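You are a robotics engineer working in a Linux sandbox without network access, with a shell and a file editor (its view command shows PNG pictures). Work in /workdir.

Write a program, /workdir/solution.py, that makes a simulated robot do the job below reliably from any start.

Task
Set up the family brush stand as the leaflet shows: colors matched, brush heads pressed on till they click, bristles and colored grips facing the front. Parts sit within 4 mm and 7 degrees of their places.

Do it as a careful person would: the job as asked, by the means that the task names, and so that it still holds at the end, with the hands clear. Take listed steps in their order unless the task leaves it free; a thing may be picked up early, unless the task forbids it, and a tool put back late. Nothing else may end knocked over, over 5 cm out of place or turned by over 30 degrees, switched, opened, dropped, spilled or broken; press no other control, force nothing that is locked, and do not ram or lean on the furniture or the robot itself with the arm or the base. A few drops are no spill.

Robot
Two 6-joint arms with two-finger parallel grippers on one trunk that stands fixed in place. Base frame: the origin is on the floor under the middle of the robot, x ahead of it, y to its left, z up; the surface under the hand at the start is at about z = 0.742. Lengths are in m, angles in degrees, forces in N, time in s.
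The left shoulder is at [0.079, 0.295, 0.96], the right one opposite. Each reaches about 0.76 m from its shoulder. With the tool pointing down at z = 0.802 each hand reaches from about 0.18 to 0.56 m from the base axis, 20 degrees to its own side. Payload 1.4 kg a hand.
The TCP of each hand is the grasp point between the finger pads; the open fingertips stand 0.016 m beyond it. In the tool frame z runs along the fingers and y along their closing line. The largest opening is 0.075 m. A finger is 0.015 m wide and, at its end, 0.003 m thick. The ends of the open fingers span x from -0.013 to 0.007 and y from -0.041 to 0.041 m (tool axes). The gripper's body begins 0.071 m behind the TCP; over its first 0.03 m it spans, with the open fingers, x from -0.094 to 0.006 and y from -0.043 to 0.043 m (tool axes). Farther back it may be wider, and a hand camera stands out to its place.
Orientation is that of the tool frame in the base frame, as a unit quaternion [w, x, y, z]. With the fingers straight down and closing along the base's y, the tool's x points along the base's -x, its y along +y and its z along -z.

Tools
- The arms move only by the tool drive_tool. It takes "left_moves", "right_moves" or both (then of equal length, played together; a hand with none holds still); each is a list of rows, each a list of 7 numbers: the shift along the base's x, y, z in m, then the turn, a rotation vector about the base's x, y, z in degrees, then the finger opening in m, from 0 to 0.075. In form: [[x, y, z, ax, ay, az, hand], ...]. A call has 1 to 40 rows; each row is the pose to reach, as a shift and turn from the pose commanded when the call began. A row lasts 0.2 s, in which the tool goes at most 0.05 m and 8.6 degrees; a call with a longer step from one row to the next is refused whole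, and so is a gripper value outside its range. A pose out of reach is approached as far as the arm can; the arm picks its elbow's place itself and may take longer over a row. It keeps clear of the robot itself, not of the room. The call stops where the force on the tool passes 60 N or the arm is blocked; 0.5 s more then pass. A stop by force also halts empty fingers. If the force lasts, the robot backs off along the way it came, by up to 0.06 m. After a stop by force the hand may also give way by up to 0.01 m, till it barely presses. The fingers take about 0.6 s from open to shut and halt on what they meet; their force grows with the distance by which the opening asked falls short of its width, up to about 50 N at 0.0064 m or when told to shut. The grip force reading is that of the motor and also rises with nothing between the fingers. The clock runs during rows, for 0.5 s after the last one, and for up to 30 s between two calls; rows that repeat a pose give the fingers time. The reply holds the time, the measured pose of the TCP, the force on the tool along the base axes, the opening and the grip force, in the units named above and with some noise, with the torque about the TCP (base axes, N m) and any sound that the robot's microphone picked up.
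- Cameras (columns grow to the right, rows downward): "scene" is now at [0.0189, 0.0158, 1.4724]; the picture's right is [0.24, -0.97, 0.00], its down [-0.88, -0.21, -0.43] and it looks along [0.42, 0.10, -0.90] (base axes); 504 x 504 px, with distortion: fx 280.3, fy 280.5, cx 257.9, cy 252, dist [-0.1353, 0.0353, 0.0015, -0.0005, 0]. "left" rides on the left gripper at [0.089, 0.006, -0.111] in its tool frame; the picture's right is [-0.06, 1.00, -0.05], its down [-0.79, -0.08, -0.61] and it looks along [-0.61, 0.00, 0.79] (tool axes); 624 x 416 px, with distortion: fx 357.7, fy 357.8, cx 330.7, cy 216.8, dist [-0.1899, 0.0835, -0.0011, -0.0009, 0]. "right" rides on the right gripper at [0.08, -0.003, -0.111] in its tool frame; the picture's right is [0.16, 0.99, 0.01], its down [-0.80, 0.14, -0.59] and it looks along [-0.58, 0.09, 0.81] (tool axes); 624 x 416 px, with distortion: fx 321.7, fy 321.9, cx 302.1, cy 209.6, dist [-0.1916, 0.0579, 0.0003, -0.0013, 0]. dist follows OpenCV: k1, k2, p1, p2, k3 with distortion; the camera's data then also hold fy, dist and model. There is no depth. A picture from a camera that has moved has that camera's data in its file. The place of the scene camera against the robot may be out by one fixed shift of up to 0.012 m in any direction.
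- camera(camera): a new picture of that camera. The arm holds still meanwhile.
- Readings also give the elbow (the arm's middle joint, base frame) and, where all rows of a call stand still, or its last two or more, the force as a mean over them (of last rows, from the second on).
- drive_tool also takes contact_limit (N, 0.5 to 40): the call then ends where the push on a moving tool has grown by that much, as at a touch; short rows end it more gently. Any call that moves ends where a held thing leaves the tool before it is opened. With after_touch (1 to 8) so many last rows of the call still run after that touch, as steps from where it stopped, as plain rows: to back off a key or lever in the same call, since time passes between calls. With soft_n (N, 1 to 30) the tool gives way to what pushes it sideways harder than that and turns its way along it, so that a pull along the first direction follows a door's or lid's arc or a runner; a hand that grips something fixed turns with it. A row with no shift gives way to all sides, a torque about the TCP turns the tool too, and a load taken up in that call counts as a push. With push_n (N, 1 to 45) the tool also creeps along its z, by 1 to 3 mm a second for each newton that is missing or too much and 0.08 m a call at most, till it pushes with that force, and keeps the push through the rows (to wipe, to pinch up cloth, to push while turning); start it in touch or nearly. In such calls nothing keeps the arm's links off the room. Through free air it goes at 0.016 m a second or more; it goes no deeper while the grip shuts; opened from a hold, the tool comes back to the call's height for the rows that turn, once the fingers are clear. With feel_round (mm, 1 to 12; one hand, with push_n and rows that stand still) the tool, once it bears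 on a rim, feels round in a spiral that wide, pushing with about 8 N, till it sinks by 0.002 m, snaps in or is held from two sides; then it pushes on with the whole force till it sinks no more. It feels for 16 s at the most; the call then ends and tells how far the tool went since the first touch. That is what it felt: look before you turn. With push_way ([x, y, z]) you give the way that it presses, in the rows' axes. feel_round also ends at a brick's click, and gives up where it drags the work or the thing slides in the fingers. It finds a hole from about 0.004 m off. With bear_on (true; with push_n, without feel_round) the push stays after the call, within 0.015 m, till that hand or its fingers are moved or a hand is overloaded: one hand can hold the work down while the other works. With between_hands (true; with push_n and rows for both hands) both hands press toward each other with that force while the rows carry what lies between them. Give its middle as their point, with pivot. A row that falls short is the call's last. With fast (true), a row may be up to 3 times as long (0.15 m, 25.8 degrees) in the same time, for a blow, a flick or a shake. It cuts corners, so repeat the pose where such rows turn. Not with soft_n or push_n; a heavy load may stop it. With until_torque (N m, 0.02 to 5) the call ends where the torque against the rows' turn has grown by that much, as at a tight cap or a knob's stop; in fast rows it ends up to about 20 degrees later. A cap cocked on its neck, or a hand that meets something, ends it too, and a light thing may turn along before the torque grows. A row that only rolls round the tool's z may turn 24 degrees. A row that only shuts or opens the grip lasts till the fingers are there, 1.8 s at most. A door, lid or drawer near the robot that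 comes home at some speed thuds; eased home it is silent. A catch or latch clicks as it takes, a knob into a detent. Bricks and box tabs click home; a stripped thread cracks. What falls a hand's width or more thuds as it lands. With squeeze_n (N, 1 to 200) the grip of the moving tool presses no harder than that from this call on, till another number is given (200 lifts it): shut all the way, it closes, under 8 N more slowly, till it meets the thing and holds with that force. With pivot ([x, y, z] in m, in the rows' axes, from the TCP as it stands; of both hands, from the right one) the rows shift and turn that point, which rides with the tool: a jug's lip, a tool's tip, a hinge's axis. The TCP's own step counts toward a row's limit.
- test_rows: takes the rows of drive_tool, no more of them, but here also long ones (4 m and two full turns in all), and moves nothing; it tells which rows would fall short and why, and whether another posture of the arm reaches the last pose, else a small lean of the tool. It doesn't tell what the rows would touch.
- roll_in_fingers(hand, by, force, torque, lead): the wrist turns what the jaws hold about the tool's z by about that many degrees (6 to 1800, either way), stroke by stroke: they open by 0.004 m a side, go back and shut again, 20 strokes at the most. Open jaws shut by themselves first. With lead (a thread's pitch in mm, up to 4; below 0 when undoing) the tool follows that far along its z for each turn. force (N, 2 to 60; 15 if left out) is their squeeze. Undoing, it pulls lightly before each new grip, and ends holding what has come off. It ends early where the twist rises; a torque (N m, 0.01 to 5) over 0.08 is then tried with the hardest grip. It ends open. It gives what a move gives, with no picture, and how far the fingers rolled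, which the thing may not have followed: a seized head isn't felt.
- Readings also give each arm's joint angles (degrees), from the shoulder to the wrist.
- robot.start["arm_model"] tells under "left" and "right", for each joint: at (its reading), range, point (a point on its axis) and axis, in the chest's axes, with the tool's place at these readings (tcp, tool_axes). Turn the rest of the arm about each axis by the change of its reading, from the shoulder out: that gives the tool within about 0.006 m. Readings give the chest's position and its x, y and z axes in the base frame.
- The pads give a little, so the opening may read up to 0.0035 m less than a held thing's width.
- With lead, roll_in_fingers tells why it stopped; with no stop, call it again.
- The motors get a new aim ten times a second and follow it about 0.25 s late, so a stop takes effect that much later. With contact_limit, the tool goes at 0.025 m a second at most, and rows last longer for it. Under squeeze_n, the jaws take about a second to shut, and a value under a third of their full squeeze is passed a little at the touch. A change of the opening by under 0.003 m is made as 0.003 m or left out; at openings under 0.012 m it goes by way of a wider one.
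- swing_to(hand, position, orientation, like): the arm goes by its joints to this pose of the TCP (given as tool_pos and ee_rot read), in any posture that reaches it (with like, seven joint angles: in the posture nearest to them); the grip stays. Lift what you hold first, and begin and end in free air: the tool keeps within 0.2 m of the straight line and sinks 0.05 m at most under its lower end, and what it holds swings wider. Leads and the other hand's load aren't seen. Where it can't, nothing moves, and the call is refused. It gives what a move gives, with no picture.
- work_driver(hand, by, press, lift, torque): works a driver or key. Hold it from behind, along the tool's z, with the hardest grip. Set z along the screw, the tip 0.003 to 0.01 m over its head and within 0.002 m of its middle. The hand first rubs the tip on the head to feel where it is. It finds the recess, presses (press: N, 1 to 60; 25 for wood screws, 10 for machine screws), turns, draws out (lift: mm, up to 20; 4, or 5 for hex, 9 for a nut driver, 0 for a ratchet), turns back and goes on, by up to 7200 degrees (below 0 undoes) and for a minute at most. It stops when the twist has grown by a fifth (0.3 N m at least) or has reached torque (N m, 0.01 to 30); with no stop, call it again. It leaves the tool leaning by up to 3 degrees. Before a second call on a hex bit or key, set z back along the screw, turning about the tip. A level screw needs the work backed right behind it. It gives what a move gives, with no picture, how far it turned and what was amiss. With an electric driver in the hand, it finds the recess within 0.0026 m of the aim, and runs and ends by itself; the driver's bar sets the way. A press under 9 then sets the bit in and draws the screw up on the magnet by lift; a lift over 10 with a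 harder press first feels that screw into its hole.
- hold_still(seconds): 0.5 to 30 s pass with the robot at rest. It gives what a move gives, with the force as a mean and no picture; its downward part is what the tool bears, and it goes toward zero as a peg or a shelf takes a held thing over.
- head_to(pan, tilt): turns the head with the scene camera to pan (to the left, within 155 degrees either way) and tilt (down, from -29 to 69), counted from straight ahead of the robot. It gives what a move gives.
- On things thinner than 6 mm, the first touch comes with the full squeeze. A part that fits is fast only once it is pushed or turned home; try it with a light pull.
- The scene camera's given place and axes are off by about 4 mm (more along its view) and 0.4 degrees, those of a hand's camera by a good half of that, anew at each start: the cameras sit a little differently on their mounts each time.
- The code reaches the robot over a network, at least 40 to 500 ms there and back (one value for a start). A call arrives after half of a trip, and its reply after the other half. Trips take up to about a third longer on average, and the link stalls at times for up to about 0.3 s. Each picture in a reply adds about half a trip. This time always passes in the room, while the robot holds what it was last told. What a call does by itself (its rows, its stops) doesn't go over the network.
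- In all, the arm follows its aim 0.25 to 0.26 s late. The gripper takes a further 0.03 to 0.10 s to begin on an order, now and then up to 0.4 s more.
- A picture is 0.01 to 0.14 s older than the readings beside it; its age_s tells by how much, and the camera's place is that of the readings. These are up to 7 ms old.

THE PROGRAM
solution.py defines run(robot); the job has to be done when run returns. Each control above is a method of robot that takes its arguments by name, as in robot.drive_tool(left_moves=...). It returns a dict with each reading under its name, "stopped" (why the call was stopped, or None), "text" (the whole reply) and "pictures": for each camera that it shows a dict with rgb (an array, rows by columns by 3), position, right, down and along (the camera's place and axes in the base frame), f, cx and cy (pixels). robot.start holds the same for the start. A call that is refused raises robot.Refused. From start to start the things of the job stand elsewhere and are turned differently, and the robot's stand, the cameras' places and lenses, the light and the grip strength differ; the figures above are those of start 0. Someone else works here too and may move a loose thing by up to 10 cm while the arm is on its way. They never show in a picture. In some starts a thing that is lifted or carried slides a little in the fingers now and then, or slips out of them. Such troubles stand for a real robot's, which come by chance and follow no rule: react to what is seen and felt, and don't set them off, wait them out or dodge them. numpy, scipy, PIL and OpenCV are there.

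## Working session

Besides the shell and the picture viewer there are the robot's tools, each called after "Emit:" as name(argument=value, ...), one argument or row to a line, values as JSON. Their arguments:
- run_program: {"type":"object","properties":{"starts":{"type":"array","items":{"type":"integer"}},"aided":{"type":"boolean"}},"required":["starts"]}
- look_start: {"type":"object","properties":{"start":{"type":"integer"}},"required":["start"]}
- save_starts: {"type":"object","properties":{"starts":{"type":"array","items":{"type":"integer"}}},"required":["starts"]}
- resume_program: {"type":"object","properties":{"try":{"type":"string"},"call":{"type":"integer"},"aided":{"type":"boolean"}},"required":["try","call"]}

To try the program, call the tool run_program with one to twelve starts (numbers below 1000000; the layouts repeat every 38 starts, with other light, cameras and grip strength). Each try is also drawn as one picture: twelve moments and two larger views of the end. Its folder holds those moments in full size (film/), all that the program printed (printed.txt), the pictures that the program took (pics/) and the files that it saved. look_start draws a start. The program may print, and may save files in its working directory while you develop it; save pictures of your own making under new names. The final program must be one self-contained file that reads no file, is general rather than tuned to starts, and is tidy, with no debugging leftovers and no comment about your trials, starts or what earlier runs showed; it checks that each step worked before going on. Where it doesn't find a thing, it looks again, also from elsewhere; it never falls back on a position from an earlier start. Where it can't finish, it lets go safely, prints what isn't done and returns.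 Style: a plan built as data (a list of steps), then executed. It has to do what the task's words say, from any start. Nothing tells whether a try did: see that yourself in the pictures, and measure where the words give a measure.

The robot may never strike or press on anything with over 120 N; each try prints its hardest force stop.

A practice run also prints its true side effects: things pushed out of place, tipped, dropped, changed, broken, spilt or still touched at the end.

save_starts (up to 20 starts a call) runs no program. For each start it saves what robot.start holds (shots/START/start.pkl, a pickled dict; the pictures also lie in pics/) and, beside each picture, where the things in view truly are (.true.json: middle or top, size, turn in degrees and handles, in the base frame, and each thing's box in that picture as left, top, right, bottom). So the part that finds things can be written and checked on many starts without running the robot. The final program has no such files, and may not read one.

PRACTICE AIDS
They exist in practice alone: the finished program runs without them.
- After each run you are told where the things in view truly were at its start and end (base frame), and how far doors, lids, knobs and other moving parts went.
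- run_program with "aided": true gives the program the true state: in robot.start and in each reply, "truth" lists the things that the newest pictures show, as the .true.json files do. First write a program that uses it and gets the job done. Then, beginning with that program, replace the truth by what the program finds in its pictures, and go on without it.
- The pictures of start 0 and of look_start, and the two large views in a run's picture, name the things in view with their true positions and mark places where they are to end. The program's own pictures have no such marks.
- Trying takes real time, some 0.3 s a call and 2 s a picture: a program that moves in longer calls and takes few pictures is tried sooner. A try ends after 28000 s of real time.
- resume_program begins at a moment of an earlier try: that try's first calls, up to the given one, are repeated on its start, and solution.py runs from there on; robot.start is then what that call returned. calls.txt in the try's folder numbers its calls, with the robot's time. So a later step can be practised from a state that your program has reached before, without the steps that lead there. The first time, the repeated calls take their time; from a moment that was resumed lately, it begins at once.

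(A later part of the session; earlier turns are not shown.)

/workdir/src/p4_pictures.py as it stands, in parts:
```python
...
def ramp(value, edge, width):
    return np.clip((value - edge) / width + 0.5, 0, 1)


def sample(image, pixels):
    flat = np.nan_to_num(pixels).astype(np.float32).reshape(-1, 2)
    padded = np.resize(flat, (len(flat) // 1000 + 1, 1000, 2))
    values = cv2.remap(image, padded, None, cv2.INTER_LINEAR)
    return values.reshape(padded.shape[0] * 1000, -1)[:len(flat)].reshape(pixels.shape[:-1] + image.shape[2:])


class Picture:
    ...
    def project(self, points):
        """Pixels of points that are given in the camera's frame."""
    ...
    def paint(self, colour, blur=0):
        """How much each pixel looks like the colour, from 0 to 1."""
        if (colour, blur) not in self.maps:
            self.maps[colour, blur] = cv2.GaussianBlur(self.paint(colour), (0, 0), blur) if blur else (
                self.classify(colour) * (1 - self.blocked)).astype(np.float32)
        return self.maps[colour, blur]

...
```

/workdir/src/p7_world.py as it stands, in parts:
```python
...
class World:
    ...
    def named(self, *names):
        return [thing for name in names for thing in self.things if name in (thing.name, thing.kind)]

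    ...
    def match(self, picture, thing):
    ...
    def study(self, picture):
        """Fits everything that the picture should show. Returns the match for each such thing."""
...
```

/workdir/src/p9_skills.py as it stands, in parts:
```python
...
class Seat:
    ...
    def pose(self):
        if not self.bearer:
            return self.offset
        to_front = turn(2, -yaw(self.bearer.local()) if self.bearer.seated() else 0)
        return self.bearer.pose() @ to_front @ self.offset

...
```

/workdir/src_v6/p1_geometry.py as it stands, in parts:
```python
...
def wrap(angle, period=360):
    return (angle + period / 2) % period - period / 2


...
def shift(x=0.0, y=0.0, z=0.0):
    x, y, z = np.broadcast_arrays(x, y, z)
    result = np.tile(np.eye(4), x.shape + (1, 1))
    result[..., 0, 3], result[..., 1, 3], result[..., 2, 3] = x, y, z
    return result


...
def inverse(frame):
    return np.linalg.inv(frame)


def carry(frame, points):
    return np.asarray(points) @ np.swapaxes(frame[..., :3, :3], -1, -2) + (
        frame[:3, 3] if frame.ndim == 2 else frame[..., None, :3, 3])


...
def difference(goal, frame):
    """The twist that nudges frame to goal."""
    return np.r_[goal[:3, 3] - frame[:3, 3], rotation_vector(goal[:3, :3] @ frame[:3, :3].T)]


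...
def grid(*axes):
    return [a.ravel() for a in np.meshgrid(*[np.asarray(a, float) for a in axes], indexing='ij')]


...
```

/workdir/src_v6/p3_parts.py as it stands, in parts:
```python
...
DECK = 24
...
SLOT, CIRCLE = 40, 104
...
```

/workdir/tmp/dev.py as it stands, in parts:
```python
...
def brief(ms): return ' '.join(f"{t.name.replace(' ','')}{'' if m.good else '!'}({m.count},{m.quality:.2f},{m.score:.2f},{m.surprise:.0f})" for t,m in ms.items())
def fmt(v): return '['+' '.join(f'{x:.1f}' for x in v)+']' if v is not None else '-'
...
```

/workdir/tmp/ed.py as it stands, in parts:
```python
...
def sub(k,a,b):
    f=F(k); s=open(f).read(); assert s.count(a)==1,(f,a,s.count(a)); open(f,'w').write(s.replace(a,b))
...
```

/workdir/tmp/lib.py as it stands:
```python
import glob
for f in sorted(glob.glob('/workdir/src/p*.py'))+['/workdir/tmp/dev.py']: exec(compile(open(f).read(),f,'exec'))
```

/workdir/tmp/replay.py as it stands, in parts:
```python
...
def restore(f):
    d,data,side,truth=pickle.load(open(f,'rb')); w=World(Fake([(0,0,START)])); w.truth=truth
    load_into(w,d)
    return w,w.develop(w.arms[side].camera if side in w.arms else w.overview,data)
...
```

```bash
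cd /workdir; sed -n 1,95p src/p4_pictures.py; cat tmp/ed.py
```

```text
# ---------------------------------------------------------------- pictures

# Hue, its leeway and the least saturation of each colour.
HUES = {'pink': (334, 31, 0.17), 'blue': (222, 22, 0.26), 'green': (110, 36, 0.3), 'yellow': (46, 14, 0.5),
        'orange': (27, 14, 0.55), 'teal': (170, 65, 0.05)}
# Weights for the logarithms of red, green and blue, and the least sum that tells a grip from white in any light.
GRIP_TESTS = {'pink': ((0.67, -1, 0.33), 0.23), 'blue': ((-1, 0, 1), 0.13), 'green': ((-0.67, 1, -0.33), 0.2)}


def ramp(value, edge, width):
    return np.clip((value - edge) / width + 0.5, 0, 1)


def sample(image, pixels):
    flat = np.nan_to_num(pixels).astype(np.float32).reshape(-1, 2)
    padded = np.resize(flat, (len(flat) // 1000 + 1, 1000, 2))
    values = cv2.remap(image, padded, None, cv2.INTER_LINEAR)
    return values.reshape(padded.shape[0] * 1000, -1)[:len(flat)].reshape(pixels.shape[:-1] + image.shape[2:])


class Picture:
    """One picture, with its lens and the maps that the outlines are matched against."""

    def __init__(self, data, camera):
        self.camera, self.rgb = camera, np.asarray(data['rgb'], np.float32)
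        self.focal, self.centre = np.array([data['f'], data['fy']]), np.array([data['cx'], data['cy']])
        self.distortion = np.array(data['dist'], float)
        self.size = np.array(self.rgb.shape[1::-1])
        u, _, v = np.linalg.svd(np.array([data['right'], data['down'], data['along']]).T)
        self.given = pose(np.array(data['position']) * 1000, u @ v)
        self.smooth = cv2.GaussianBlur(self.rgb, (0, 0), 0.6)
        self.linear = cv2.GaussianBlur((self.rgb / 255) ** 2.2, (0, 0), 0.6)
        self.blocked = np.zeros(self.rgb.shape[:2], np.float32)
        self.hsv = hue, saturation, value = np.moveaxis(cv2.cvtColor(self.smooth / 255, cv2.COLOR_RGB2HSV), 2, 0)
        wooden = (hue > 10) & (hue < 68) & (value > 0.5) & (saturation > 0.22) & (saturation < 0.62)
        self.wood = np.percentile(np.append(saturation[wooden], 0.4), 65)
        self.cast = np.percentile(np.append(saturation[(hue > 190) & (hue < 240) & (saturation < 0.42)], [0] * 9000), 75)
        self.maps = {}

    def project(self, points):
        """Pixels of points that are given in the camera's frame."""
        depth = np.maximum(points[..., 2], 1)
        x, y = np.clip(points[..., 0] / depth, -1.6, 1.6), np.clip(points[..., 1] / depth, -1.6, 1.6)
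        k1, k2, p1, p2, k3 = self.distortion
        r = x * x + y * y
        gain = np.maximum(1 + r * (k1 + r * (k2 + r * k3)), 0.7)
        return np.stack([x * gain + 2 * p1 * x * y + p2 * (r + 2 * x * x),
                         y * gain + 2 * p2 * x * y + p1 * (r + 2 * y * y)], -1) * self.focal + self.centre

    def shows(self, pixels):
        return ((pixels > 4) & (pixels < self.size - 5)).all(-1) & (sample(self.blocked, pixels) < 0.5)

    def paint(self, colour, blur=0):
        """How much each pixel looks like the colour, from 0 to 1."""
        if (colour, blur) not in self.maps:
            self.maps[colour, blur] = cv2.GaussianBlur(self.paint(colour), (0, 0), blur) if blur else (
                self.classify(colour) * (1 - self.blocked)).astype(np.float32)
        return self.maps[colour, blur]

    def classify(self, colour):
        if '+' in colour:
            return np.maximum(*map(self.paint, colour.split('+')))
        hue, saturation, value = self.hsv
        if colour == 'dark':
            return ramp(-value, -0.45, 0.2)
        if colour == 'white':
            return ramp(-saturation, 0.08 - self.wood, 0.12) * ramp(value, 0.5, 0.2) * (1 - self.paint('teal'))
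        if colour == 'grey':
            return ramp(-saturation, -0.22, 0.1) * ramp(-value, -0.75, 0.2) * (1 - self.paint('teal'))
        rival = {'yellow': self.wood, 'orange': self.wood, 'blue': max(self.cast, 0.25)}.get(colour, -1)
        return self.tinted(colour, rival + 0.08) * (ramp(-value, -0.75, 0.1) if colour == 'teal' else 1)

    def tinted(self, colour, least=0.0):
        """Where the picture has the colour's hue, with at least that saturation."""
        (hue, saturation, value), (middle, leeway, usual) = self.hsv, HUES[colour]
        if colour == 'pink':    # warm light makes it both deeper and redder
            middle += 45 * (np.minimum(saturation, 0.6) - 0.38)
        return (ramp(-np.abs(wrap(hue - middle)), -leeway, leeway / 2) * ramp(saturation, max(least, usual), 0.1)
                * ramp(value, 0.12, 0.08)).astype(np.float32)

    def grip_like(self, colour):
        """Where the picture is nearer to that colour than to white."""
        weights, least = GRIP_TESTS[colour]
        return ramp(np.log(self.smooth + 6) @ weights, least, 0.12).astype(np.float32)

    def grain(self, blur):
        """Direction and clearness of the edges, as cosine and sine of twice their angle."""
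        if ('grain', blur) not in self.maps:
            if blur:
                result = cv2.GaussianBlur(self.grain(0), (0, 0), blur) * (1 + blur / 3)
            else:
                gx, gy = (cv2.Sobel(self.smooth, -1, *order) / 8 for order in ((1, 0), (0, 1)))
                xx, xy, yy = (gx * gx).sum(2), (gx * gy).sum(2), (gy * gy).sum(2)
                result = np.dstack([xx - yy, 2 * xy]) * ((1 - self.blocked) / (xx + yy + 120))[..., None]
import glob
def F(k): return glob.glob(f'/workdir/src/p{k}_*.py')[0] if not str(k).endswith('.py') else '/workdir/'+k
def sub(k,a,b):
    f=F(k); s=open(f).read(); assert s.count(a)==1,(f,a,s.count(a)); open(f,'w').write(s.replace(a,b))
def between(k,a,b,new):
    f=F(k); s=open(f).read(); assert s.count(a)==1,(f,a,s.count(a)); i=s.index(a); j=s.index(b,i+1) if b else len(s); open(f,'w').write(s[:i]+new+s[j:])
```

```bash
cd /workdir; grep -n "floss" runs/039_start33/out.txt | cut -c1-200 | head -60
```

```text
8:   found 9 floss 2.12 [440.5 337.4 743.4] [-4.5 6.4 8.4 1.3]
31:SURVEY 33 leaflet0- stand6[-6.6 3.4 6.1 0.6] tray6[-5.7 2.4 6.2 0.2] tray6[-7.3 5.6 6.1 -0.1] cup5[-64.8 20.1 7.5 0.0] floss5[-7.6 5.0 6.2 0.5] saucer5[-5.8 1.7 5.7 0.0] head5[-5.8 3.1 6.7 2.0] hea
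32: grasp 33 floss left pitch 0 z 39 q [-12.2 40.9 98.3 40.5 86.9 67.4] doubt 0.4
33:    37 l cup!(130,0.17,0.10,0) floss(70,0.97,1.43,3) [-7.7 5.0 6.2 0.5] 
34:    39 l cup!(145,0.07,0.01,1) floss(76,0.79,1.52,2) [-7.6 5.1 6.2 0.4] 
35:    41 l cup!(171,0.06,0.01,5) floss(75,0.68,1.43,3) [-7.5 5.1 6.3 0.4] 
36:    46 l cup!(173,0.03,0.01,1) floss(47,1.00,1.33,3) [-6.8 5.1 6.3 0.7] 
38:    48 l cup!(144,0.12,0.08,2) floss(57,1.00,1.74,2) [-6.7 4.7 7.3 0.7] 
39: stand_on 48 floss [455.0 160.0 737.1]
40:    50 l floss(80,0.97,1.59,2) [-6.8 3.6 7.9 0.3] 
41:    52 l floss(80,0.96,1.40,1) [-6.8 4.3 7.3 0.2] 
42:    56 l floss(80,0.94,1.40,0) [-7.0 4.2 7.7 0.0] 
43:    58 l floss(80,0.93,1.40,0) [-7.4 3.4 7.1 -0.1] 
44:    62 l floss(104,0.93,1.56,1) [-7.3 3.8 7.2 0.9] 
56: grasp 75 floss left pitch 40 z 39 q [18.4 30.3 128.2 -18.8 85.6 -3.6] doubt 0.5
57:    78 l floss(112,0.87,1.27,8) [-7.0 3.7 6.2 0.7] 
58:    80 l floss(130,0.75,1.12,3) [-7.0 3.6 6.2 0.6] 
59:    82 l floss(144,0.82,1.23,6) [-6.9 3.7 6.2 0.6] 
60:    85 l floss(101,0.78,1.08,1) [-6.6 3.8 6.6 0.6] 
62:    87 l floss(101,0.96,1.29,3) [-7.2 4.4 6.7 0.7] 
63: insert 87 floss ending 0,0
64:    89 l stand(314,0.77,1.27,1) floss(101,0.89,1.15,1) [-7.1 3.5 6.7 0.7] [-6.3 2.5 6.2 0.7] est[-2.8 -0.2 23.5 -0.2 0.1 -0.1] true[-2.0 -0.6 23.0 180.0] tilt 0,0
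65:    91 l stand(300,0.85,1.30,2) floss(102,0.81,1.16,0) [-7.0 3.0 7.0 0.7] [-6.3 2.5 6.2 0.7] est[-1.9 -0.6 13.7 -0.0 0.7 -0.1] true[-1.0 -0.6 13.0 180.0] tilt 0,0
66:    95 l stand(297,0.88,1.29,1) floss(103,0.83,1.14,0) [-6.1 2.7 6.5 0.7] [-6.2 2.4 6.2 0.7] est[0.0 0.3 14.8 0.3 0.3 -0.1] true[0.0 0.4 14.0 180.0] tilt 1,0
67:    wide floss 1.59,1->1.92 [-0.4 -2.5 0.3 0.5 -0.0 0.1]
68:    97 l stand(320,0.88,1.51,3) floss(57,0.84,1.08,1) [-6.7 3.2 4.1 0.7] [-6.2 2.4 6.2 0.7] est[-0.8 0.7 -0.1 0.3 0.8 -0.0] true[0.0 0.4 2.0 180.0] tilt 1,0
69:    99 l stand(317,0.80,1.49,4) floss(53,0.91,1.01,1) [-6.2 3.2 4.2 0.7] [-6.2 2.4 6.2 0.7] est[-1.0 0.7 -2.0 -0.1 0.1 -0.0] true[-1.0 0.4 0.0 180.0] tilt 1,0
70:    103 l stand(299,0.83,1.34,1) floss(73,0.55,0.83,13) [-8.1 3.1 0.3 -7.0] [-6.2 2.6 6.2 0.7] est[-1.8 0.3 -5.9 -0.1 -0.3 -7.7] true[0.0 0.4 0.0 180.0] tilt 0,0
71:  inspect floss doubt 1.2
72:    wide floss 0.98,4->1.49 [0.4 -1.2 -3.5 0.2 6.9 -2.9]
73:    106 l floss(73,0.68,0.80,5) [-11.8 3.6 0.4 0.3] 
74: grasp 106 floss left pitch 45 z 39 q [34.1 52.0 82.7 4.0 109.3 22.2] doubt 1.0
75:    wide floss 1.84,33->1.93 [0.8 1.0 5.6 -0.0 2.2 -0.2]
76:    109 l floss(67,0.75,1.19,6) [-6.5 3.4 0.8 2.5] 
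77:    111 l floss!(79,0.43,0.64,2) [-6.6 3.5 0.9 2.4] 
78:TROUBLE 111 the floss is not where it was ['work_on', 'advance', 'grasp', 'grasp', 'reach', 'reach', 'confirm']
79:    115 l floss(61,0.70,1.18,2) [-7.4 3.3 0.9 2.3] 
80:  inspect floss doubt 1.0
81:    wide floss 1.00,0->1.45 [-2.5 1.0 2.7 2.1 14.7 -6.1]
82:    118 l floss(60,0.53,0.92,17) [-6.4 -0.3 0.8 18.4] 
83: grasp 118 floss left pitch 50 z 39 q [20.8 56.5 75.1 10.7 49.3 -42.3] doubt 1.1
84:    wide floss 0.50,6->1.48 [7.9 -1.2 -0.2 0.3 2.3 -0.1]
85:    121 l floss(67,0.58,0.90,7) [1.5 1.3 0.8 20.7] 
86:    123 l floss(78,0.54,0.95,1) [1.3 1.5 1.0 20.5] 
87:    125 l floss!(106,0.32,0.27,10) saucer!(101,0.55,0.34,2) [-1.7 2.5 0.5 19.5] 
88:TROUBLE 129 the fingers missed the floss ['work_on', 'advance', 'grasp', 'grasp']
91:    133 l floss(81,0.53,0.79,5) head!(47,0.51,0.59,0) saucer!(108,0.45,0.41,2) [-0.5 0.4 0.8 18.3] 
92:  inspect floss doubt 0.5
93:    wide floss 0.76,4->1.84 [-2.7 1.5 2.5 -1.7 -17.3 6.8]
94:    136 l floss(62,0.60,1.24,24) [0.6 -3.6 0.8 0.1] 
95: grasp 136 floss right pitch 50 z 39 q [22.4 66.0 52.9 32.3 45.1 -61.9] doubt 1.0
97:    140 r floss(88,0.43,1.05,17) [-1.1 -2.6 1.3 0.4] 
98:    wide floss 0.97,4->1.80 [0.2 0.4 5.7 -0.2 0.4 0.2]
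99:    142 r floss(97,0.54,1.27,4) [-1.7 2.8 1.3 0.9] 
100:    144 r greenhandle!(106,0.68,0.44,5) floss!(88,0.41,0.89,1) [-1.7 3.4 1.1 0.8] 
101:    wide floss 1.22,15->2.18 [-0.2 5.7 -3.1 -1.6 -0.4 0.1]
102:    146 r floss(37,1.00,1.18,3) [-1.3 2.6 6.5 0.6] 
104:    148 r floss(78,0.77,1.20,2) [-0.9 2.1 6.6 0.0] 
105: insert 148 floss ending 0,0
106:    150 r stand(703,0.81,1.39,3) floss(100,0.66,1.30,11) [-2.1 2.3 7.1 1.3] [-1.4 1.6 6.2 1.2] est[-1.9 -1.3 26.0 0.3 0.8 1.1] true[-1.0 -1.3 24.0 -179.0] tilt 2,0
```

```bash
cd /workdir; sed -n 95,200p src/p4_pictures.py; cd tmp; cat zoom.py replay.py; python3 zoom.py 4 90 039_start33:97:floss 039_start33:103:floss 039_start33:106:floss 039_start33:118:floss && echo ok
```

```text
                result = np.dstack([xx - yy, 2 * xy]) * ((1 - self.blocked) / (xx + yy + 120))[..., None]
            self.maps['grain', blur] = result
        return self.maps['grain', blur]

    def across(self, image, pixels, normals, offsets):
        """Contrast along short lines that cross an outline."""
        lines = pixels[:, None] + offsets[:, None] * normals[:, None]
        sideways = normals[:, None, ::-1] * [1, -1]
        values = sum(sample(image, lines + k * sideways) for k in (-1, 0, 1)) / 3
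        return norm(values[:, 3:] - values[:, :-3]) / 1.5

    def edges(self, pixels, normals, reach):
        """How far along its normal the nearest clear edge lies from each pixel, and whether there is one."""
        rows, offsets = np.arange(len(pixels)), np.arange(-reach - 1.25, reach + 1.26, 0.5)
        contrast, middles = self.across(self.smooth, pixels, normals, offsets), offsets[1:-4] + 0.75
        inner = contrast[:, 1:-1]
        peaks = (inner >= contrast[:, :-2]) & (inner > contrast[:, 2:]) & (inner > 3.5)
        best = (peaks * np.sqrt(inner) * np.exp(-0.8 * (middles / reach) ** 2)).argmax(1)
        found = middles[best]
        fine = self.across(self.linear, pixels + found[:, None] * normals, normals, np.arange(-2.25, 2.3, 0.5))
        k = fine[:, 1:-1].argmax(1) + 1
        a, b, c = fine[rows, k - 1], fine[rows, k], fine[rows, k + 1]
        found = found + (k - 3) * 0.5 + np.clip(0.25 * (a - c) / np.minimum(a - 2 * b + c, -1e-9), -0.4, 0.4)
        return found, peaks[rows, best] & self.shows(pixels + found[:, None] * normals)


class Outline:
    """The points of a thing's outline that a picture should show."""

    def __init__(self, picture, solids, view, screens=(), spacing=3.0, cropped=True):
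        """view is the thing's pose in the camera's frame; screens are (solid, pose in that frame)."""
        self.picture, eye = picture, inverse(view)[:3, 3]
        step = max(spacing * norm(eye) / picture.focal[0], 0.6)
        parts = [solid.contour(eye, step) for solid in solids]
        rows = np.vstack(parts)
        colours = np.concatenate([[solid.colour or ''] * len(part) for solid, part in zip(solids, parts)])
        lifted = rows[:, :3] + 0.5 * rows[:, 6:9] + unit(eye - rows[:, :3])
        lifted[:, 2] = np.maximum(lifted[:, 2], np.minimum(rows[:, 2], 30) + 0.5 * (rows[:, 8] < -0.1))
        keep = np.ones(len(rows), bool)
        for solid in solids:
            if isinstance(solid, Solid):
                keep[keep] = ~solid.hides(lifted[keep], eye)
        self.whole = max(keep.sum(), 1)
        if cropped:
            keep &= picture.shows(picture.project(carry(view, rows[:, :3])))
        for solid, frame in screens:
            back = inverse(frame)
            keep[keep] = ~solid.hides(carry(back @ view, lifted[keep]), back[:3, 3])
        self.rows, self.colours = rows[keep], np.where(rows[:, 9] > 0, colours, '')[keep]

    def __len__(self):
        return len(self.rows)

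    def lay(self, view):
        """Pixels, outward normals there, and how each point moves along its normal with a twist of view."""
        points, project = carry(view, self.rows[:, :3]), self.picture.project
        pixels = project(points)
        slopes = np.stack([project(points + 0.01 * axis) - pixels for axis in np.eye(3)], -1) / 0.01
        along, outward = (np.einsum('nij,nj->ni', slopes, self.rows[:, k:k + 3] @ view[:3, :3].T) for k in (3, 6))
        normals = unit(along[:, ::-1] * [1, -1])
        normals *= np.where((normals * outward).sum(1) < 0, -1, 1)[:, None]
        pulls = np.einsum('ni,nij->nj', normals, slopes)
        return pixels, normals, np.c_[pulls, np.cross(points - view[:3, 3], pulls) * RAD]

    def scores(self, view, twists, blur, most=110):
        """How well edges and colours agree with the outline after each of the twists of view."""
        picture, few = self.picture, slice(None, None, len(self) // most + 1)
        normals, colours = self.lay(view)[1][few], self.colours[few]
        arms = self.rows[few, :3] @ view[:3, :3].T
        turned = np.cross(twists[:, None, 3:] * RAD, arms)
        pixels = picture.project(view[:3, 3] + twists[:, None, :3] + arms + turned
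                                 + np.cross(twists[:, None, 3:] * RAD, turned) / 2)
        doubled = np.c_[normals[:, 0] ** 2 - normals[:, 1] ** 2, 2 * normals[:, 0] * normals[:, 1]]
        total = (sample(picture.grain(blur), pixels) * doubled).sum((1, 2)) / len(arms)
        tints = set(colours) - {''}
        for colour in tints:
            chosen, paint = colours == colour, picture.paint(colour, blur)
            inward = normals[chosen] * (1.2 + 0.8 * blur)
            inside, outside = sample(paint, pixels[:, chosen] - inward), sample(paint, pixels[:, chosen] + inward)
            total += (inside - 0.7 * outside).sum(1) / max(chosen.sum(), 8) / len(tints)
        return total

    def search(self, view, covariance):
        """The twist of view that matches best among those that the covariance makes likely."""
        values, vectors = np.linalg.eigh(covariance)
        root = vectors * np.sqrt(np.maximum(values, 0))
        self.spread = spread = np.sqrt(((self.lay(view)[2] @ root) ** 2).sum(1).mean())
        parents, width = np.zeros((1, 6)), 1.3
        while spread * width > 0.9:
            count = int(np.clip(250 * spread * width, 300, 2500))
            tries = parents[RANDOM.integers(len(parents), size=count)] + width * RANDOM.normal(size=(count, 6))
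            tries = np.vstack([parents, tries])
            blur = max(k for k in (0, 1, 2, 4) if k <= spread * width / 4)
            merit = self.scores(view, tries @ root.T, blur) - 0.004 * (tries ** 2).sum(1)
            parents, width = tries[np.argsort(-merit)[:8]], width * 0.5
        return root @ parents[0]

from replay import *
import os; os.path.exists("/workdir/tmp/a.png") and os.remove("/workdir/tmp/a.png")
# zoom.py run:n:name[:z[:half]] ... -> tmp/a.png: raw and overlay crops round a thing
ims=[]; cols=int(sys.argv[1]); S=int(sys.argv[2])
for a in sys.argv[3:]:
    r,n,name,*m=a.split(':'); d=glob.glob('/workdir/runs/'+r+'*')[-1]; w,p=restore(f'{d}/s{int(n):03d}.pkl'); ms=w.study(p)
    o=np.array([float(x) for x in m[0].split(',')]) if m else None; best=None
    for t in w.located():
        if t.name.replace(' ','')==name:
            c=carry(p.camera.view(t)[0],o if o is not None else [0,0,t.height/2]); u=p.project(c)
            if best is None or norm(u-p.size/2)<best[0]: best=(norm(u-p.size/2),u,c,t)
    _,u,c,t=best; half=(float(m[1]) if len(m)>1 else 1.2*max(t.radius,t.height/2))*p.focal[0]/c[2]; k=S/2/half
    M=np.array([[-k,0,S/2+k*u[0]],[0,-k,S/2+k*u[1]]]); raw=cv2.warpAffine(p.rgb[...,::-1].astype(np.uint8),M,(S,S),flags=cv2.INTER_CUBIC); im=raw.copy()
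    for x,mm in ms.items():
        if hasattr(mm,'outline'):
            for v in mm.outline.lay(mm.view)[0]: cv2.circle(im,tuple(int(z) for z in (M@np.r_[v,1])*8),8,(255,0,255) if mm.good else (0,0,255),-1,cv2.LINE_AA,3)
    cv2.putText(raw,f'{r[-7:]}:{n}',(3,14),0,.45,(0,255,255),1); ims.append(np.vstack([raw,im]))
while len(ims)%cols: ims.append(0*ims[0])
cv2.imwrite('/workdir/tmp/a.png',np.vstack([np.hstack(ims[r:r+cols]) for r in range(0,len(ims),cols)]))
exec(open('/workdir/tmp/lib.py').read())
class Fake:
    def __init__(s,L): s.start=L[0][2]
def replay(f,init=True):
    L=pickle.load(open(f,'rb')); w=World(Fake(L)); T={}
    for _,_,o in L:
        for t in o.get('truth',[]):
            if 'size' in t: T.setdefault((t['name'],)+(tuple(np.round(np.array(t['centre'][:2])*100)) if t['name']=='brush head' else ()),t)
    w.truth=list(T.values())
    if init: from_truth(w,w.truth)
    for n,(name,kw,o) in enumerate(L):
        if name=='drive_tool':
            a=w.arms['left' if 'left_moves' in kw else 'right']; q=a.q; a.listen(o)
            if norm(a.q-q)>2: a.command=a.q+DRAG*np.sign(a.q-q)
        if name=='camera':
            c=kw['camera']; cam=w.overview if c=='scene' else w.arms[c].camera
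            yield n,w,w.develop(cam,o['pictures'][c])
START=pickle.load(open('/workdir/shots/0/start.pkl','rb'))
def restore(f):
    d,data,side,truth=pickle.load(open(f,'rb')); w=World(Fake([(0,0,START)])); w.truth=truth
    load_into(w,d)
    return w,w.develop(w.arms[side].camera if side in w.arms else w.overview,data)
if __name__=='__main__':
    for f in sys.argv[1:]:
        for n,w,p in replay(f'/workdir/runs/{f}/calls.pkl'):
            ms=w.study(p); overlay(w,p,ms,f'/workdir/runs/{f}/r{n:03d}')
            if len(sys.argv)==2: print(n,p.camera.name,f'F{p.fm.quality:.2f},{p.fm.surprise:.0f}' if hasattr(p,'fm') else '',brief(ms))
        for t in w.things: print(t.name,difference(t.pose(),true_pose(t.true)),end='; ')
        print([w.state.x[a.camera.slots] for a in w.arms.values()])
ok
```

```bash
cd /workdir/tmp; python3 zoom.py 4 260 039_start33:97:floss 039_start33:103:floss 039_start33:106:floss 039_start33:118:floss && echo ok; sed -n '/^class Match/,/^class Camera/p' ../src/p5_filter.py | head -90
```

```text
ok
class Match:
    """The fit of a thing's outline to a picture, starting from a view with a covariance.

    least is the merit that a good fit needs, or a pair of them: after a narrow and after a wide search.
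    """

    def __init__(self, picture, solids, view, covariance, screens, least, vagueness=1):
        self.start, self.view, self.good = view, view, False
        self.quality = self.surprise = self.score = self.share = self.merit = 0.0
        outline = Outline(picture, solids, view, screens)
        self.count = len(outline)
        if self.count < 14:
            return
        distance = norm(view[:3, 3])
        floor = picture.camera.floor * np.r_[[distance] * 3, 1, 1, 1] * vagueness
        swell = np.hypot(0.2, 0.06 * picture.focal[0] / distance)
        twist = outline.search(view, covariance + np.diag(floor ** 2))
        least = np.interp(outline.spread, [1.5, 5], np.broadcast_to(least, 2))
        for reach in (3, 2, 1.5):
            if reach > 1.5:
                outline = Outline(picture, solids, nudge(view, twist), screens)
            if len(outline) < 14:
                return
            pixels, normals, slopes = outline.lay(nudge(view, twist))
            offsets, found = picture.edges(pixels, normals, reach)
            wanted = offsets + slopes @ twist
            for _ in range(4):
                errors = wanted - slopes @ twist
                weights = found / (1 + (errors / (0.3 * reach)) ** 2) ** 1.5 / (0.1 + 0.002 * len(outline))
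                # All edges of one outline may lie a little too far out or in together.
                common = slopes.T @ weights / (weights.sum() + 1 / swell ** 2)
                information = slopes.T @ (weights[:, None] * (slopes - common))
                softening = np.linalg.inv(np.eye(6) + information * floor ** 2)
                self.information = softening @ information
                self.pull = softening @ (slopes - common).T @ (weights * wanted)
                scaled = np.linalg.solve(np.eye(6) + self.information @ covariance, self.pull)
                twist = covariance @ scaled + floor ** 2 * scaled
        self.view, self.surprise, self.count = nudge(view, twist), twist @ scaled, len(outline)
        self.quality = np.mean(found & (np.abs(wanted - slopes @ twist) < 0.7))
        self.score = outline.scores(self.view, np.zeros((1, 6)), 0)[0]
        self.outline, self.share, self.merit = outline, len(outline) / outline.whole, self.score + self.quality
        self.good = bool(self.quality > 0.42 and self.merit > least and self.surprise < 30)
```

View /workdir/tmp/a.png

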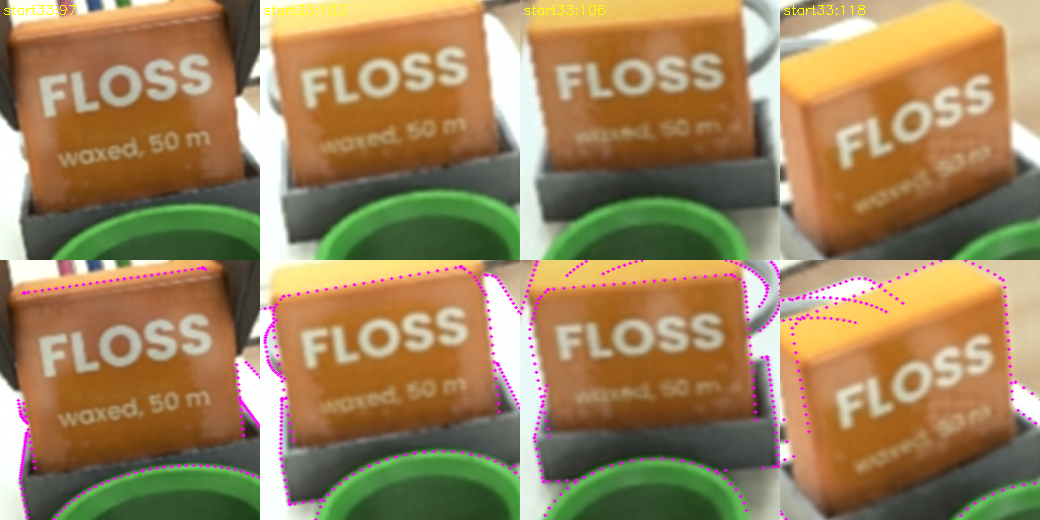

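```bash
cd /workdir; cp -r src src_v7; cd tmp; cat > t.py <<'E'
from replay import *
for n in (89,97,103,106,118,133):
    w,p=restore(f'/workdir/runs/039_start33/s{n:03d}.pkl'); t=w.named('floss')[0]; st=w.named('stand')[0]
    T=st.pose()@shift(SLOT,0,DECK) if n>100 else t.pose()
    pts=carry(inverse(p.camera.pose())@T,np.c_[(*grid([-3,0,3],[-10,0,10],[46]),)]); u=p.project(pts)
    print(n,'wood',round(p.wood,2),[np.round(np.median(sample(c.copy(),u)),2) for c in p.hsv],sample(p.paint('orange'),u).mean().round(2), brief({k:m for k,m in w.study(p).items() if k is t}),fmt(difference(t.pose(),T)))
E
python3 t.py; cat > e.py <<'E'
from ed import *
sub('4','''            middle += 45 * (np.minimum(saturation, 0.6) - 0.38)
''','''            middle += 45 * (np.minimum(saturation, 0.6) - 0.38)
        if colour == 'orange':  # it looks yellower where it is overexposed
            middle, leeway = np.multiply.outer([7, 5], ramp(value, 0.95, 0.06)) + [[[middle]], [[leeway]]]
''')
E
python3 e.py; python3 t.py
```

```text
89 wood 0.29 [np.float32(33.88), np.float32(0.48), np.float32(0.9)] 0.1 floss(101,0.89,1.15,1) [-0.5 -0.3 -0.8 -0.0 -0.1 0.0]
97 wood 0.29 [np.float32(32.76), np.float32(0.48), np.float32(0.98)] 0.09 floss(57,0.86,1.08,1) [-0.2 -0.7 -2.0 -0.0 0.3 -0.0]
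103 wood 0.29 [np.float32(48.9), np.float32(0.47), np.float32(1.0)] 0.0 floss(69,0.70,0.99,7) [-1.9 1.0 -5.8 -0.3 -0.5 1.0]
106 wood 0.3 [np.float32(43.46), np.float32(0.57), np.float32(0.94)] 0.12 floss(71,0.69,0.84,5) [-5.2 0.8 -5.8 -0.2 -0.8 -0.4]
118 wood 0.3 [np.float32(42.6), np.float32(0.61), np.float32(1.0)] 0.24 floss(61,0.61,0.88,23) [10.9 -7.3 -5.5 -0.1 -0.4 1.4]
133 wood 0.3 [np.float32(47.53), np.float32(0.49), np.float32(0.96)] 0.01 floss(81,0.53,0.79,5) [8.8 -4.0 -5.4 -0.1 -0.6 20.6]
89 wood 0.29 [np.float32(33.88), np.float32(0.48), np.float32(0.9)] 0.1 floss(101,0.89,1.15,1) [-0.5 -0.3 -0.8 -0.0 -0.1 0.0]
97 wood 0.29 [np.float32(32.76), np.float32(0.48), np.float32(0.98)] 0.09 floss(57,0.86,1.08,1) [-0.2 -0.7 -2.0 -0.0 0.3 -0.0]
103 wood 0.29 [np.float32(48.9), np.float32(0.47), np.float32(1.0)] 0.01 floss(69,0.70,0.98,7) [-1.9 1.0 -5.8 -0.3 -0.5 1.0]
106 wood 0.3 [np.float32(43.46), np.float32(0.57), np.float32(0.94)] 0.4 floss!(60,0.42,0.56,4) [-1.8 0.4 -5.9 -0.1 -0.3 -7.8]
118 wood 0.3 [np.float32(42.6), np.float32(0.61), np.float32(1.0)] 0.97 floss(59,0.58,1.00,18) [10.2 -6.1 -5.3 -0.1 -1.0 -0.2]
133 wood 0.3 [np.float32(47.53), np.float32(0.49), np.float32(0.96)] 0.04 floss(81,0.53,0.79,5) [8.8 -4.1 -5.4 -0.1 -0.6 20.7]
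```

```bash
cd /workdir/tmp; cat > t2.py <<'E'
from replay import *
import re,random
random.seed(1); out=[]
for d in sorted(glob.glob('/workdir/runs/03[689]_*')):
    ns=[int(l.split()[0]) for l in open(d+'/out.txt') if re.match(r'\s+\d+ [lr] .*floss!?\(',l)]
    r=[]
    for n in random.sample(ns,min(6,len(ns))):
        try: w,p=restore(f'{d}/s{n:03d}.pkl')
        except Exception as e: continue
        t=w.named('floss')[0]; m=w.match(p,t)
        if m.count>14: r.append(m.merit)
    out.append((d[-7:],np.mean(r).round(2),np.min(r).round(2)))
print(*[f'{a[-2:]}:{b}/{c}' for a,b,c in out]); print(np.mean([o[1] for o in out]))
E
cat > e.py <<'E'
from ed import *
sub('4','''        if colour == 'orange':  # it looks yellower where it is overexposed
            middle, leeway = np.multiply.outer([7, 5], ramp(value, 0.95, 0.06)) + [[[middle]], [[leeway]]]
''','')
E
python3 e.py; python3 t2.py
cat > e.py <<'E'
from ed import *
sub('4','''            middle += 45 * (np.minimum(saturation, 0.6) - 0.38)
''','''            middle += 45 * (np.minimum(saturation, 0.6) - 0.38)
        if colour == 'orange':  # it looks yellower and paler where it is overexposed
            glare = ramp(value, 0.88, 0.1)
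            middle, leeway, usual = middle + 9 * glare, leeway + 6 * glare, usual - 0.15 * glare
''')
E
python3 e.py; python3 t2.py; python3 t.py
```

```text
t0:2.33/2.1 10:2.2/1.71 t2:2.18/1.88 t3:2.09/1.79 t5:2.19/1.96 t7:2.42/2.3 t8:1.98/1.69 t9:2.4/2.18 11:1.87/0.92 15:2.54/2.45 16:2.43/2.11 17:2.14/1.88 18:2.27/2.13 19:2.09/1.92 20:2.28/2.13 21:2.23/2.08 22:2.4/1.9 23:2.3/2.02 24:2.38/2.31 25:1.51/-0.0 27:2.43/2.3 28:2.18/2.03 29:2.09/1.9 30:2.37/2.17 33:1.98/1.36 34:2.41/2.28 35:2.3/2.07 36:2.25/2.04
2.222857142857143Traceback (most recent call last):
  File "/workdir/tmp/t2.py", line 10, in <module>
    t=w.named('floss')[0]; m=w.match(p,t)
                             ~~~~~~~^^^^^
  File "/workdir/src/p7_world.py", line 112, in match
    return Match(picture, solids, view, self.state.covariance(rows), screens, (follow, least),
                 HELD_VAGUENESS if thing.in_hand() else 1)
  File "/workdir/src/p5_filter.py", line 215, in __init__
    twist = outline.search(view, covariance + np.diag(floor ** 2))
  File "/workdir/src/p4_pictures.py", line 191, in search
    merit = self.scores(view, tries @ root.T, blur) - 0.004 * (tries ** 2).sum(1)
            ~~~~~~~~~~~^^^^^^^^^^^^^^^^^^^^^^^^^^^^
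  File "/workdir/src/p4_pictures.py", line 174, in scores
    chosen, paint = colours == colour, picture.paint(colour, blur)
                                       ~~~~~~~~~~~~~^^^^^^^^^^^^^^
  File "/workdir/src/p4_pictures.py", line 58, in paint
    self.classify(colour) * (1 - self.blocked)).astype(np.float32)
    ~~~~~~~~~~~~~^^^^^^^^
  File "/workdir/src/p4_pictures.py", line 72, in classify
    return self.tinted(colour, rival + 0.08) * (ramp(-value, -0.75, 0.1) if colour == 'teal' else 1)
           ~~~~~~~~~~~^^^^^^^^^^^^^^^^^^^^^^
  File "/workdir/src/p4_pictures.py", line 82, in tinted
    return (ramp(-np.abs(wrap(hue - middle)), -leeway, leeway / 2) * ramp(saturation, max(least, usual), 0.1)
                                                                                      ~~~^^^^^^^^^^^^^^
ValueError: The truth value of an array with more than one element is ambiguous. Use a.any() or a.all()
Traceback (most recent call last):
  File "/workdir/tmp/t.py", line 6, in <module>
    print(n,'wood',round(p.wood,2),[np.round(np.median(sample(c.copy(),u)),2) for c in p.hsv],sample(p.paint('orange'),u).mean().round(2), brief({k:m for k,m in w.study(p).items() if k is t}),fmt(difference(t.pose(),T)))
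                                                                                                     ~~~~~~~^^^^^^^^^^
  File "/workdir/src/p4_pictures.py", line 58, in paint
    self.classify(colour) * (1 - self.blocked)).astype(np.float32)
    ~~~~~~~~~~~~~^^^^^^^^
  File "/workdir/src/p4_pictures.py", line 72, in classify
    return self.tinted(colour, rival + 0.08) * (ramp(-value, -0.75, 0.1) if colour == 'teal' else 1)
           ~~~~~~~~~~~^^^^^^^^^^^^^^^^^^^^^^
  File "/workdir/src/p4_pictures.py", line 82, in tinted
    return (ramp(-np.abs(wrap(hue - middle)), -leeway, leeway / 2) * ramp(saturation, max(least, usual), 0.1)
                                                                                      ~~~^^^^^^^^^^^^^^
ValueError: The truth value of an array with more than one element is ambiguous. Use a.any() or a.all()
```

```bash
cd /workdir/tmp; cat > e.py <<'E'
from ed import *
sub('4','''        return (ramp(-np.abs(wrap(hue - middle)), -leeway, leeway / 2) * ramp(saturation, max(least, usual), 0.1)
                * ramp(value, 0.12, 0.08)).astype(np.float32)''','''        return (ramp(-np.abs(wrap(hue - middle)), -leeway, leeway / 2) * ramp(value, 0.12, 0.08)
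                * ramp(saturation, np.maximum(least, usual), 0.1)).astype(np.float32)''')
E
python3 e.py; python3 t2.py; python3 t.py
```

```text
t0:2.33/2.1 10:2.23/1.71 t2:2.21/1.88 t3:2.04/1.77 t5:2.18/1.96 t7:2.42/2.3 t8:2.18/1.93 t9:2.47/2.25 11:1.91/0.91 15:2.57/2.47 16:2.46/2.3 17:2.19/1.97 18:2.3/2.13 19:2.1/1.93 20:2.28/2.13 21:2.24/2.08 22:2.4/1.9 23:2.42/2.33 24:2.47/2.37 25:1.51/-0.0 27:2.42/2.3 28:2.18/2.03 29:2.12/1.9 30:2.39/2.18 33:2.04/1.37 34:2.41/2.28 35:2.41/2.33 36:2.26/2.04
2.255
89 wood 0.29 [np.float32(33.88), np.float32(0.48), np.float32(0.9)] 0.62 floss(101,0.89,1.21,1) [-0.5 -0.3 -0.8 -0.0 -0.1 0.0]
97 wood 0.29 [np.float32(32.76), np.float32(0.48), np.float32(0.98)] 0.87 floss(58,0.79,1.15,1) [-0.1 -0.8 0.5 -0.2 -0.0 -0.1]
103 wood 0.29 [np.float32(48.9), np.float32(0.47), np.float32(1.0)] 0.97 floss(76,0.80,1.07,2) [-0.9 0.9 -0.1 -0.1 0.7 -0.0]
106 wood 0.3 [np.float32(43.46), np.float32(0.57), np.float32(0.94)] 1.0 floss!(60,0.40,0.54,4) [-1.8 0.4 -5.9 -0.1 -0.3 -7.8]
118 wood 0.3 [np.float32(42.6), np.float32(0.61), np.float32(1.0)] 1.0 floss(60,0.68,1.32,19) [10.3 -6.4 -5.4 -0.1 -0.8 0.4]
133 wood 0.3 [np.float32(47.53), np.float32(0.49), np.float32(0.96)] 1.0 floss(81,0.54,0.89,5) [8.9 -4.1 -5.4 -0.1 -0.6 20.7]
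```

```bash
cd /workdir; grep -n "green handle\|greenhandle" runs/039_start30/out.txt | cut -c1-220 | tail -42; tail -12 runs/039_start30/out.txt | cut -c1-220
```

```text
148:    314 l greenhandle(265,0.91,1.50,0) [5.2 -0.2 5.1 -0.6] 
150:    316 l greenhandle(302,0.86,1.47,0) [4.2 -1.1 5.1 -0.7] 
151: insert 316 green handle ending 0,0
152:    318 l stand(160,0.88,1.38,2) greenhandle(302,0.80,1.20,1) [4.5 -1.4 6.2 -0.4] [5.0 -1.5 5.1 -0.2] est[-3.3 4.4 29.0 0.6 0.7 0.8] true[-1.9 3.5 28.0 1.0] tilt 1,0
153:    320 l stand(179,0.92,1.24,1) greenhandle(302,0.80,1.21,0) [5.2 -1.8 6.0 -0.1] [5.0 -1.5 5.1 -0.3] est[-2.4 2.6 19.9 0.3 0.5 0.2] true[-1.9 2.5 19.0 0.0] tilt 1,0
154:    324 l stand(181,0.91,1.23,2) greenhandle(303,0.76,1.22,0) [4.8 -1.0 5.7 -0.8] [5.0 -1.5 5.1 -0.3] est[-0.3 -0.4 20.6 -0.3 0.1 -0.5] true[0.1 -0.5 20.0 0.0] tilt 0,0
155:    326 l stand(186,0.92,1.32,1) greenhandle(272,0.84,1.25,0) [4.5 -1.7 5.9 -0.8] [5.0 -1.5 5.1 -0.3] est[-1.0 0.3 8.3 -0.0 0.5 -0.6] true[0.1 0.5 7.0 0.0] tilt 1,0
156:    328 l stand(166,0.95,1.35,1) greenhandle(260,0.87,1.21,0) [4.7 -1.9 5.6 -0.2] [5.0 -1.5 5.1 -0.3] est[-0.5 1.3 0.4 0.1 0.2 0.1] true[0.1 1.5 0.0 0.0] tilt 0,0
157:    332 l stand(166,0.93,1.29,1) greenhandle(260,0.87,1.24,0) [5.3 -0.8 5.5 0.1] [5.2 -1.3 5.1 -0.3] est[-0.6 1.4 0.4 0.3 -0.0 0.4] true[-0.9 0.5 0.0 0.0] tilt 0,0
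158:  inspect green handle doubt 0.6
159:    335 l greenhandle(317,0.84,1.40,3) [5.3 -1.2 5.2 0.4] 
160:DONE 335 572s green handle est[-0.5 0.5 0.1 0.0 -0.0 0.6] true[-0.9 0.5 0.0 0.0] tilt 0,0
200:    430 r greenhandle(152,0.74,0.91,0) greenring(76,0.87,1.22,0) [4.6 -2.0 5.5 0.0] [5.4 -0.9 5.1 0.5] est[1.4 -0.0 42.3 0.0 0.0 -0.1] true[2.0 1.0 42.0 141.5] tilt 0,0
201:    432 r greenhandle(168,0.73,0.79,1) greenring(75,0.87,1.19,0) [4.9 -1.7 5.5 0.0] [5.4 -0.9 5.1 0.5] est[0.6 -0.8 31.8 -0.1 0.2 -0.1] true[1.0 0.0 31.0 141.5] tilt 0,0
202:    440 r greenhandle(164,0.75,0.80,0) greenring(75,0.81,1.16,0) [5.0 -1.7 5.7 0.0] [5.4 -0.9 5.1 0.5] est[-0.3 0.2 32.5 0.3 0.3 -0.5] true[0.0 1.0 32.0 141.5] tilt 1,0
203:    442 r greenhandle(199,0.70,0.93,0) greenring(76,0.91,1.15,0) [4.6 -1.1 5.6 0.0] [5.4 -0.8 5.1 0.5] est[-0.7 -0.3 19.9 0.2 0.5 -0.6] true[0.0 0.0 19.0 141.5] tilt 1,0
204:    444 r greenhandle(209,0.67,1.01,6) greenring(68,0.76,1.23,0) [4.7 -1.0 5.3 0.0] [4.5 -0.8 5.1 -0.5] est[0.3 -0.2 0.2 0.1 -0.0 0.1] true[0.0 0.0 0.0 140.5] tilt 0,0
205:    448 r greenhandle(182,0.71,1.07,2) greenring(83,0.88,1.63,1) [4.3 -1.4 5.7 0.0] [4.8 -1.2 5.0 -0.5] est[-0.4 -0.3 0.5 0.1 0.1 0.5] true[0.0 0.0 0.0 140.5] tilt 0,0
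217:  inspect green handle doubt 0.5
218:    460 l greenhandle(248,0.91,1.32,4) [4.9 -1.5 5.0 0.1] 
219:  inspect green handle doubt 0.5
220:    462 l greenhandle(297,0.82,1.33,1) [4.9 -1.6 5.1 0.1] 
221:DONE 462 786s green handle est[-0.2 0.5 0.0 -0.1 -0.1 1.3] true[0.1 0.5 0.0 1.0] tilt 0,0
346:    673 r greenhandle(113,0.68,0.81,3) head(92,0.70,0.34,2) [5.4 -0.3 5.3 3.0] [5.3 0.1 5.1 0.3] est[0.7 -0.6 34.4 0.7 0.2 -1.0] true[0.6 -0.4 34.0 -5.0] tilt 0,0
347:    675 r greenhandle(129,0.71,0.77,1) head(92,0.64,0.34,2) [5.2 -0.5 5.5 2.8] [5.3 0.0 5.1 0.3] est[1.6 -1.2 25.6 0.0 0.1 -0.2] true[1.6 -0.5 25.0 -4.0] tilt 0,0
348:    677 r greenhandle(121,0.68,0.77,2) head(92,0.82,0.26,4) [5.8 -0.7 5.5 3.0] [5.3 -0.1 5.1 0.3] est[0.1 -0.2 25.1 0.2 0.3 0.0] true[-0.4 0.5 25.0 -4.0] tilt 0,0
349:    679 r greenhandle(112,0.74,0.80,5) head(92,0.84,0.25,1) [5.3 -0.1 5.2 3.0] [5.4 0.0 5.1 0.3] est[0.7 0.4 15.3 0.4 -0.1 0.0] true[0.6 0.5 15.0 -4.0] tilt 0,1
350:    682 r greenhandle(109,0.63,0.68,3) head!(131,0.58,0.49,0) head(86,0.85,0.32,1) [4.4 -0.0 5.5 2.9] [4.5 0.0 5.1 0.3] est[1.0 0.4 6.2 0.2 -0.5 -0.1] true[0.6 0.5 6.0 -4.0] tilt 0,1
351:    684 r greenhandle(117,0.78,0.71,2) head!(129,0.65,0.43,1) head(87,0.82,0.34,1) [4.9 -0.1 5.4 2.9] [5.6 0.1 5.1 0.3] est[0.4 0.2 5.6 0.1 -0.5 -0.1] true[0.6 0.5 5.0 -4.0] tilt 0,0
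352:    686 r greenhandle(118,0.73,0.68,3) head!(131,0.63,0.44,0) head(88,0.85,0.33,2) [5.1 -0.3 5.8 2.9] [5.7 0.0 5.1 0.3] est[0.6 -0.0 5.0 -0.0 -0.6 -0.1] true[0.6 0.5 4.0 -4.0] tilt 0,0
354:    688 r greenhandle(128,0.74,0.72,1) head(89,0.79,0.40,2) [5.6 -0.3 5.8 3.0] [5.6 -0.0 5.1 0.3] est[-0.1 -0.1 -0.0 -0.2 -0.1 0.0] true[-0.4 0.5 -1.0 -4.0] tilt 0,0
355:    692 r greenhandle(103,0.67,0.76,1) head!(126,0.44,0.56,16) [6.3 -0.2 5.2 2.9] [5.1 -0.2 5.1 0.3] est[1.0 -0.8 -0.1 -0.2 -0.1 -0.1] true[-0.4 -0.5 0.0 -4.0] tilt 0,0
358:  inspect green handle doubt 1.1
359:    697 r greenhandle(166,0.71,1.00,1) head!(103,0.76,0.33,1) head!(66,0.79,0.32,0) [5.5 -0.2 5.1 0.3] 
381:  inspect green handle doubt 0.4
382:    718 l greenhandle(167,0.86,1.04,2) [5.0 -0.6 5.2 0.1] 
383:  inspect green handle doubt 0.4
384:    720 l greenhandle(267,0.82,1.32,1) [5.1 -0.6 5.2 0.1] 
389:DONE 725 1346s green handle est[-0.3 0.4 0.1 -0.1 -0.1 1.2] true[0.1 0.5 0.0 1.0] tilt 0,0
391:    wide green handle 1.12,4->1.57 [-1.5 -1.8 4.6 0.0 -0.4 -0.1]
401:    wide green handle 1.31,1->1.60 [0.2 0.1 1.0 0.0 -7.1 3.5]
419:Stopped because the green handle does not face the front. Not done: everything still in place; each head has clicked; hands clear
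    738 l greenring(50,0.76,1.60,0) head!(141,0.65,0.48,0) [5.5 -0.7 5.2 0.0] 
DONE 738 1380s green ring est[0.4 -0.1 0.0 -0.1 0.3 179.3] true[0.0 0.0 0.0 -17.0] tilt 0,0
  inspect floss doubt 0.4
    740 l floss(47,0.98,1.69,2) [4.8 -0.5 5.3 -0.0] 
DONE 740 1383s floss est[0.5 -0.0 0.3 0.0 -0.1 0.1] true[1.3 -0.3 0.0 180.0] tilt 0,0
  inspect saucer doubt 4.5
    742 l saucer(119,0.61,1.17,1) [4.8 -0.6 5.5 0.0] 
DONE 742 1386s saucer est[-0.8 0.1 0.9 0.0 0.0 -166.2] true[0.3 -0.1 0.0 96.0] tilt 0,0
  inspect cup doubt 3.4
    744 l cup(158,0.71,1.16,3) [4.1 -1.2 4.8 0.0] 
DONE 744 1390s cup est[-0.5 1.6 -0.7 0.0 -0.3 127.7] true[0.0 2.0 0.3 -13.0] tilt 0,0
Stopped because the green handle does not face the front. Not done: everything still in place; each head has clicked; hands clear
```

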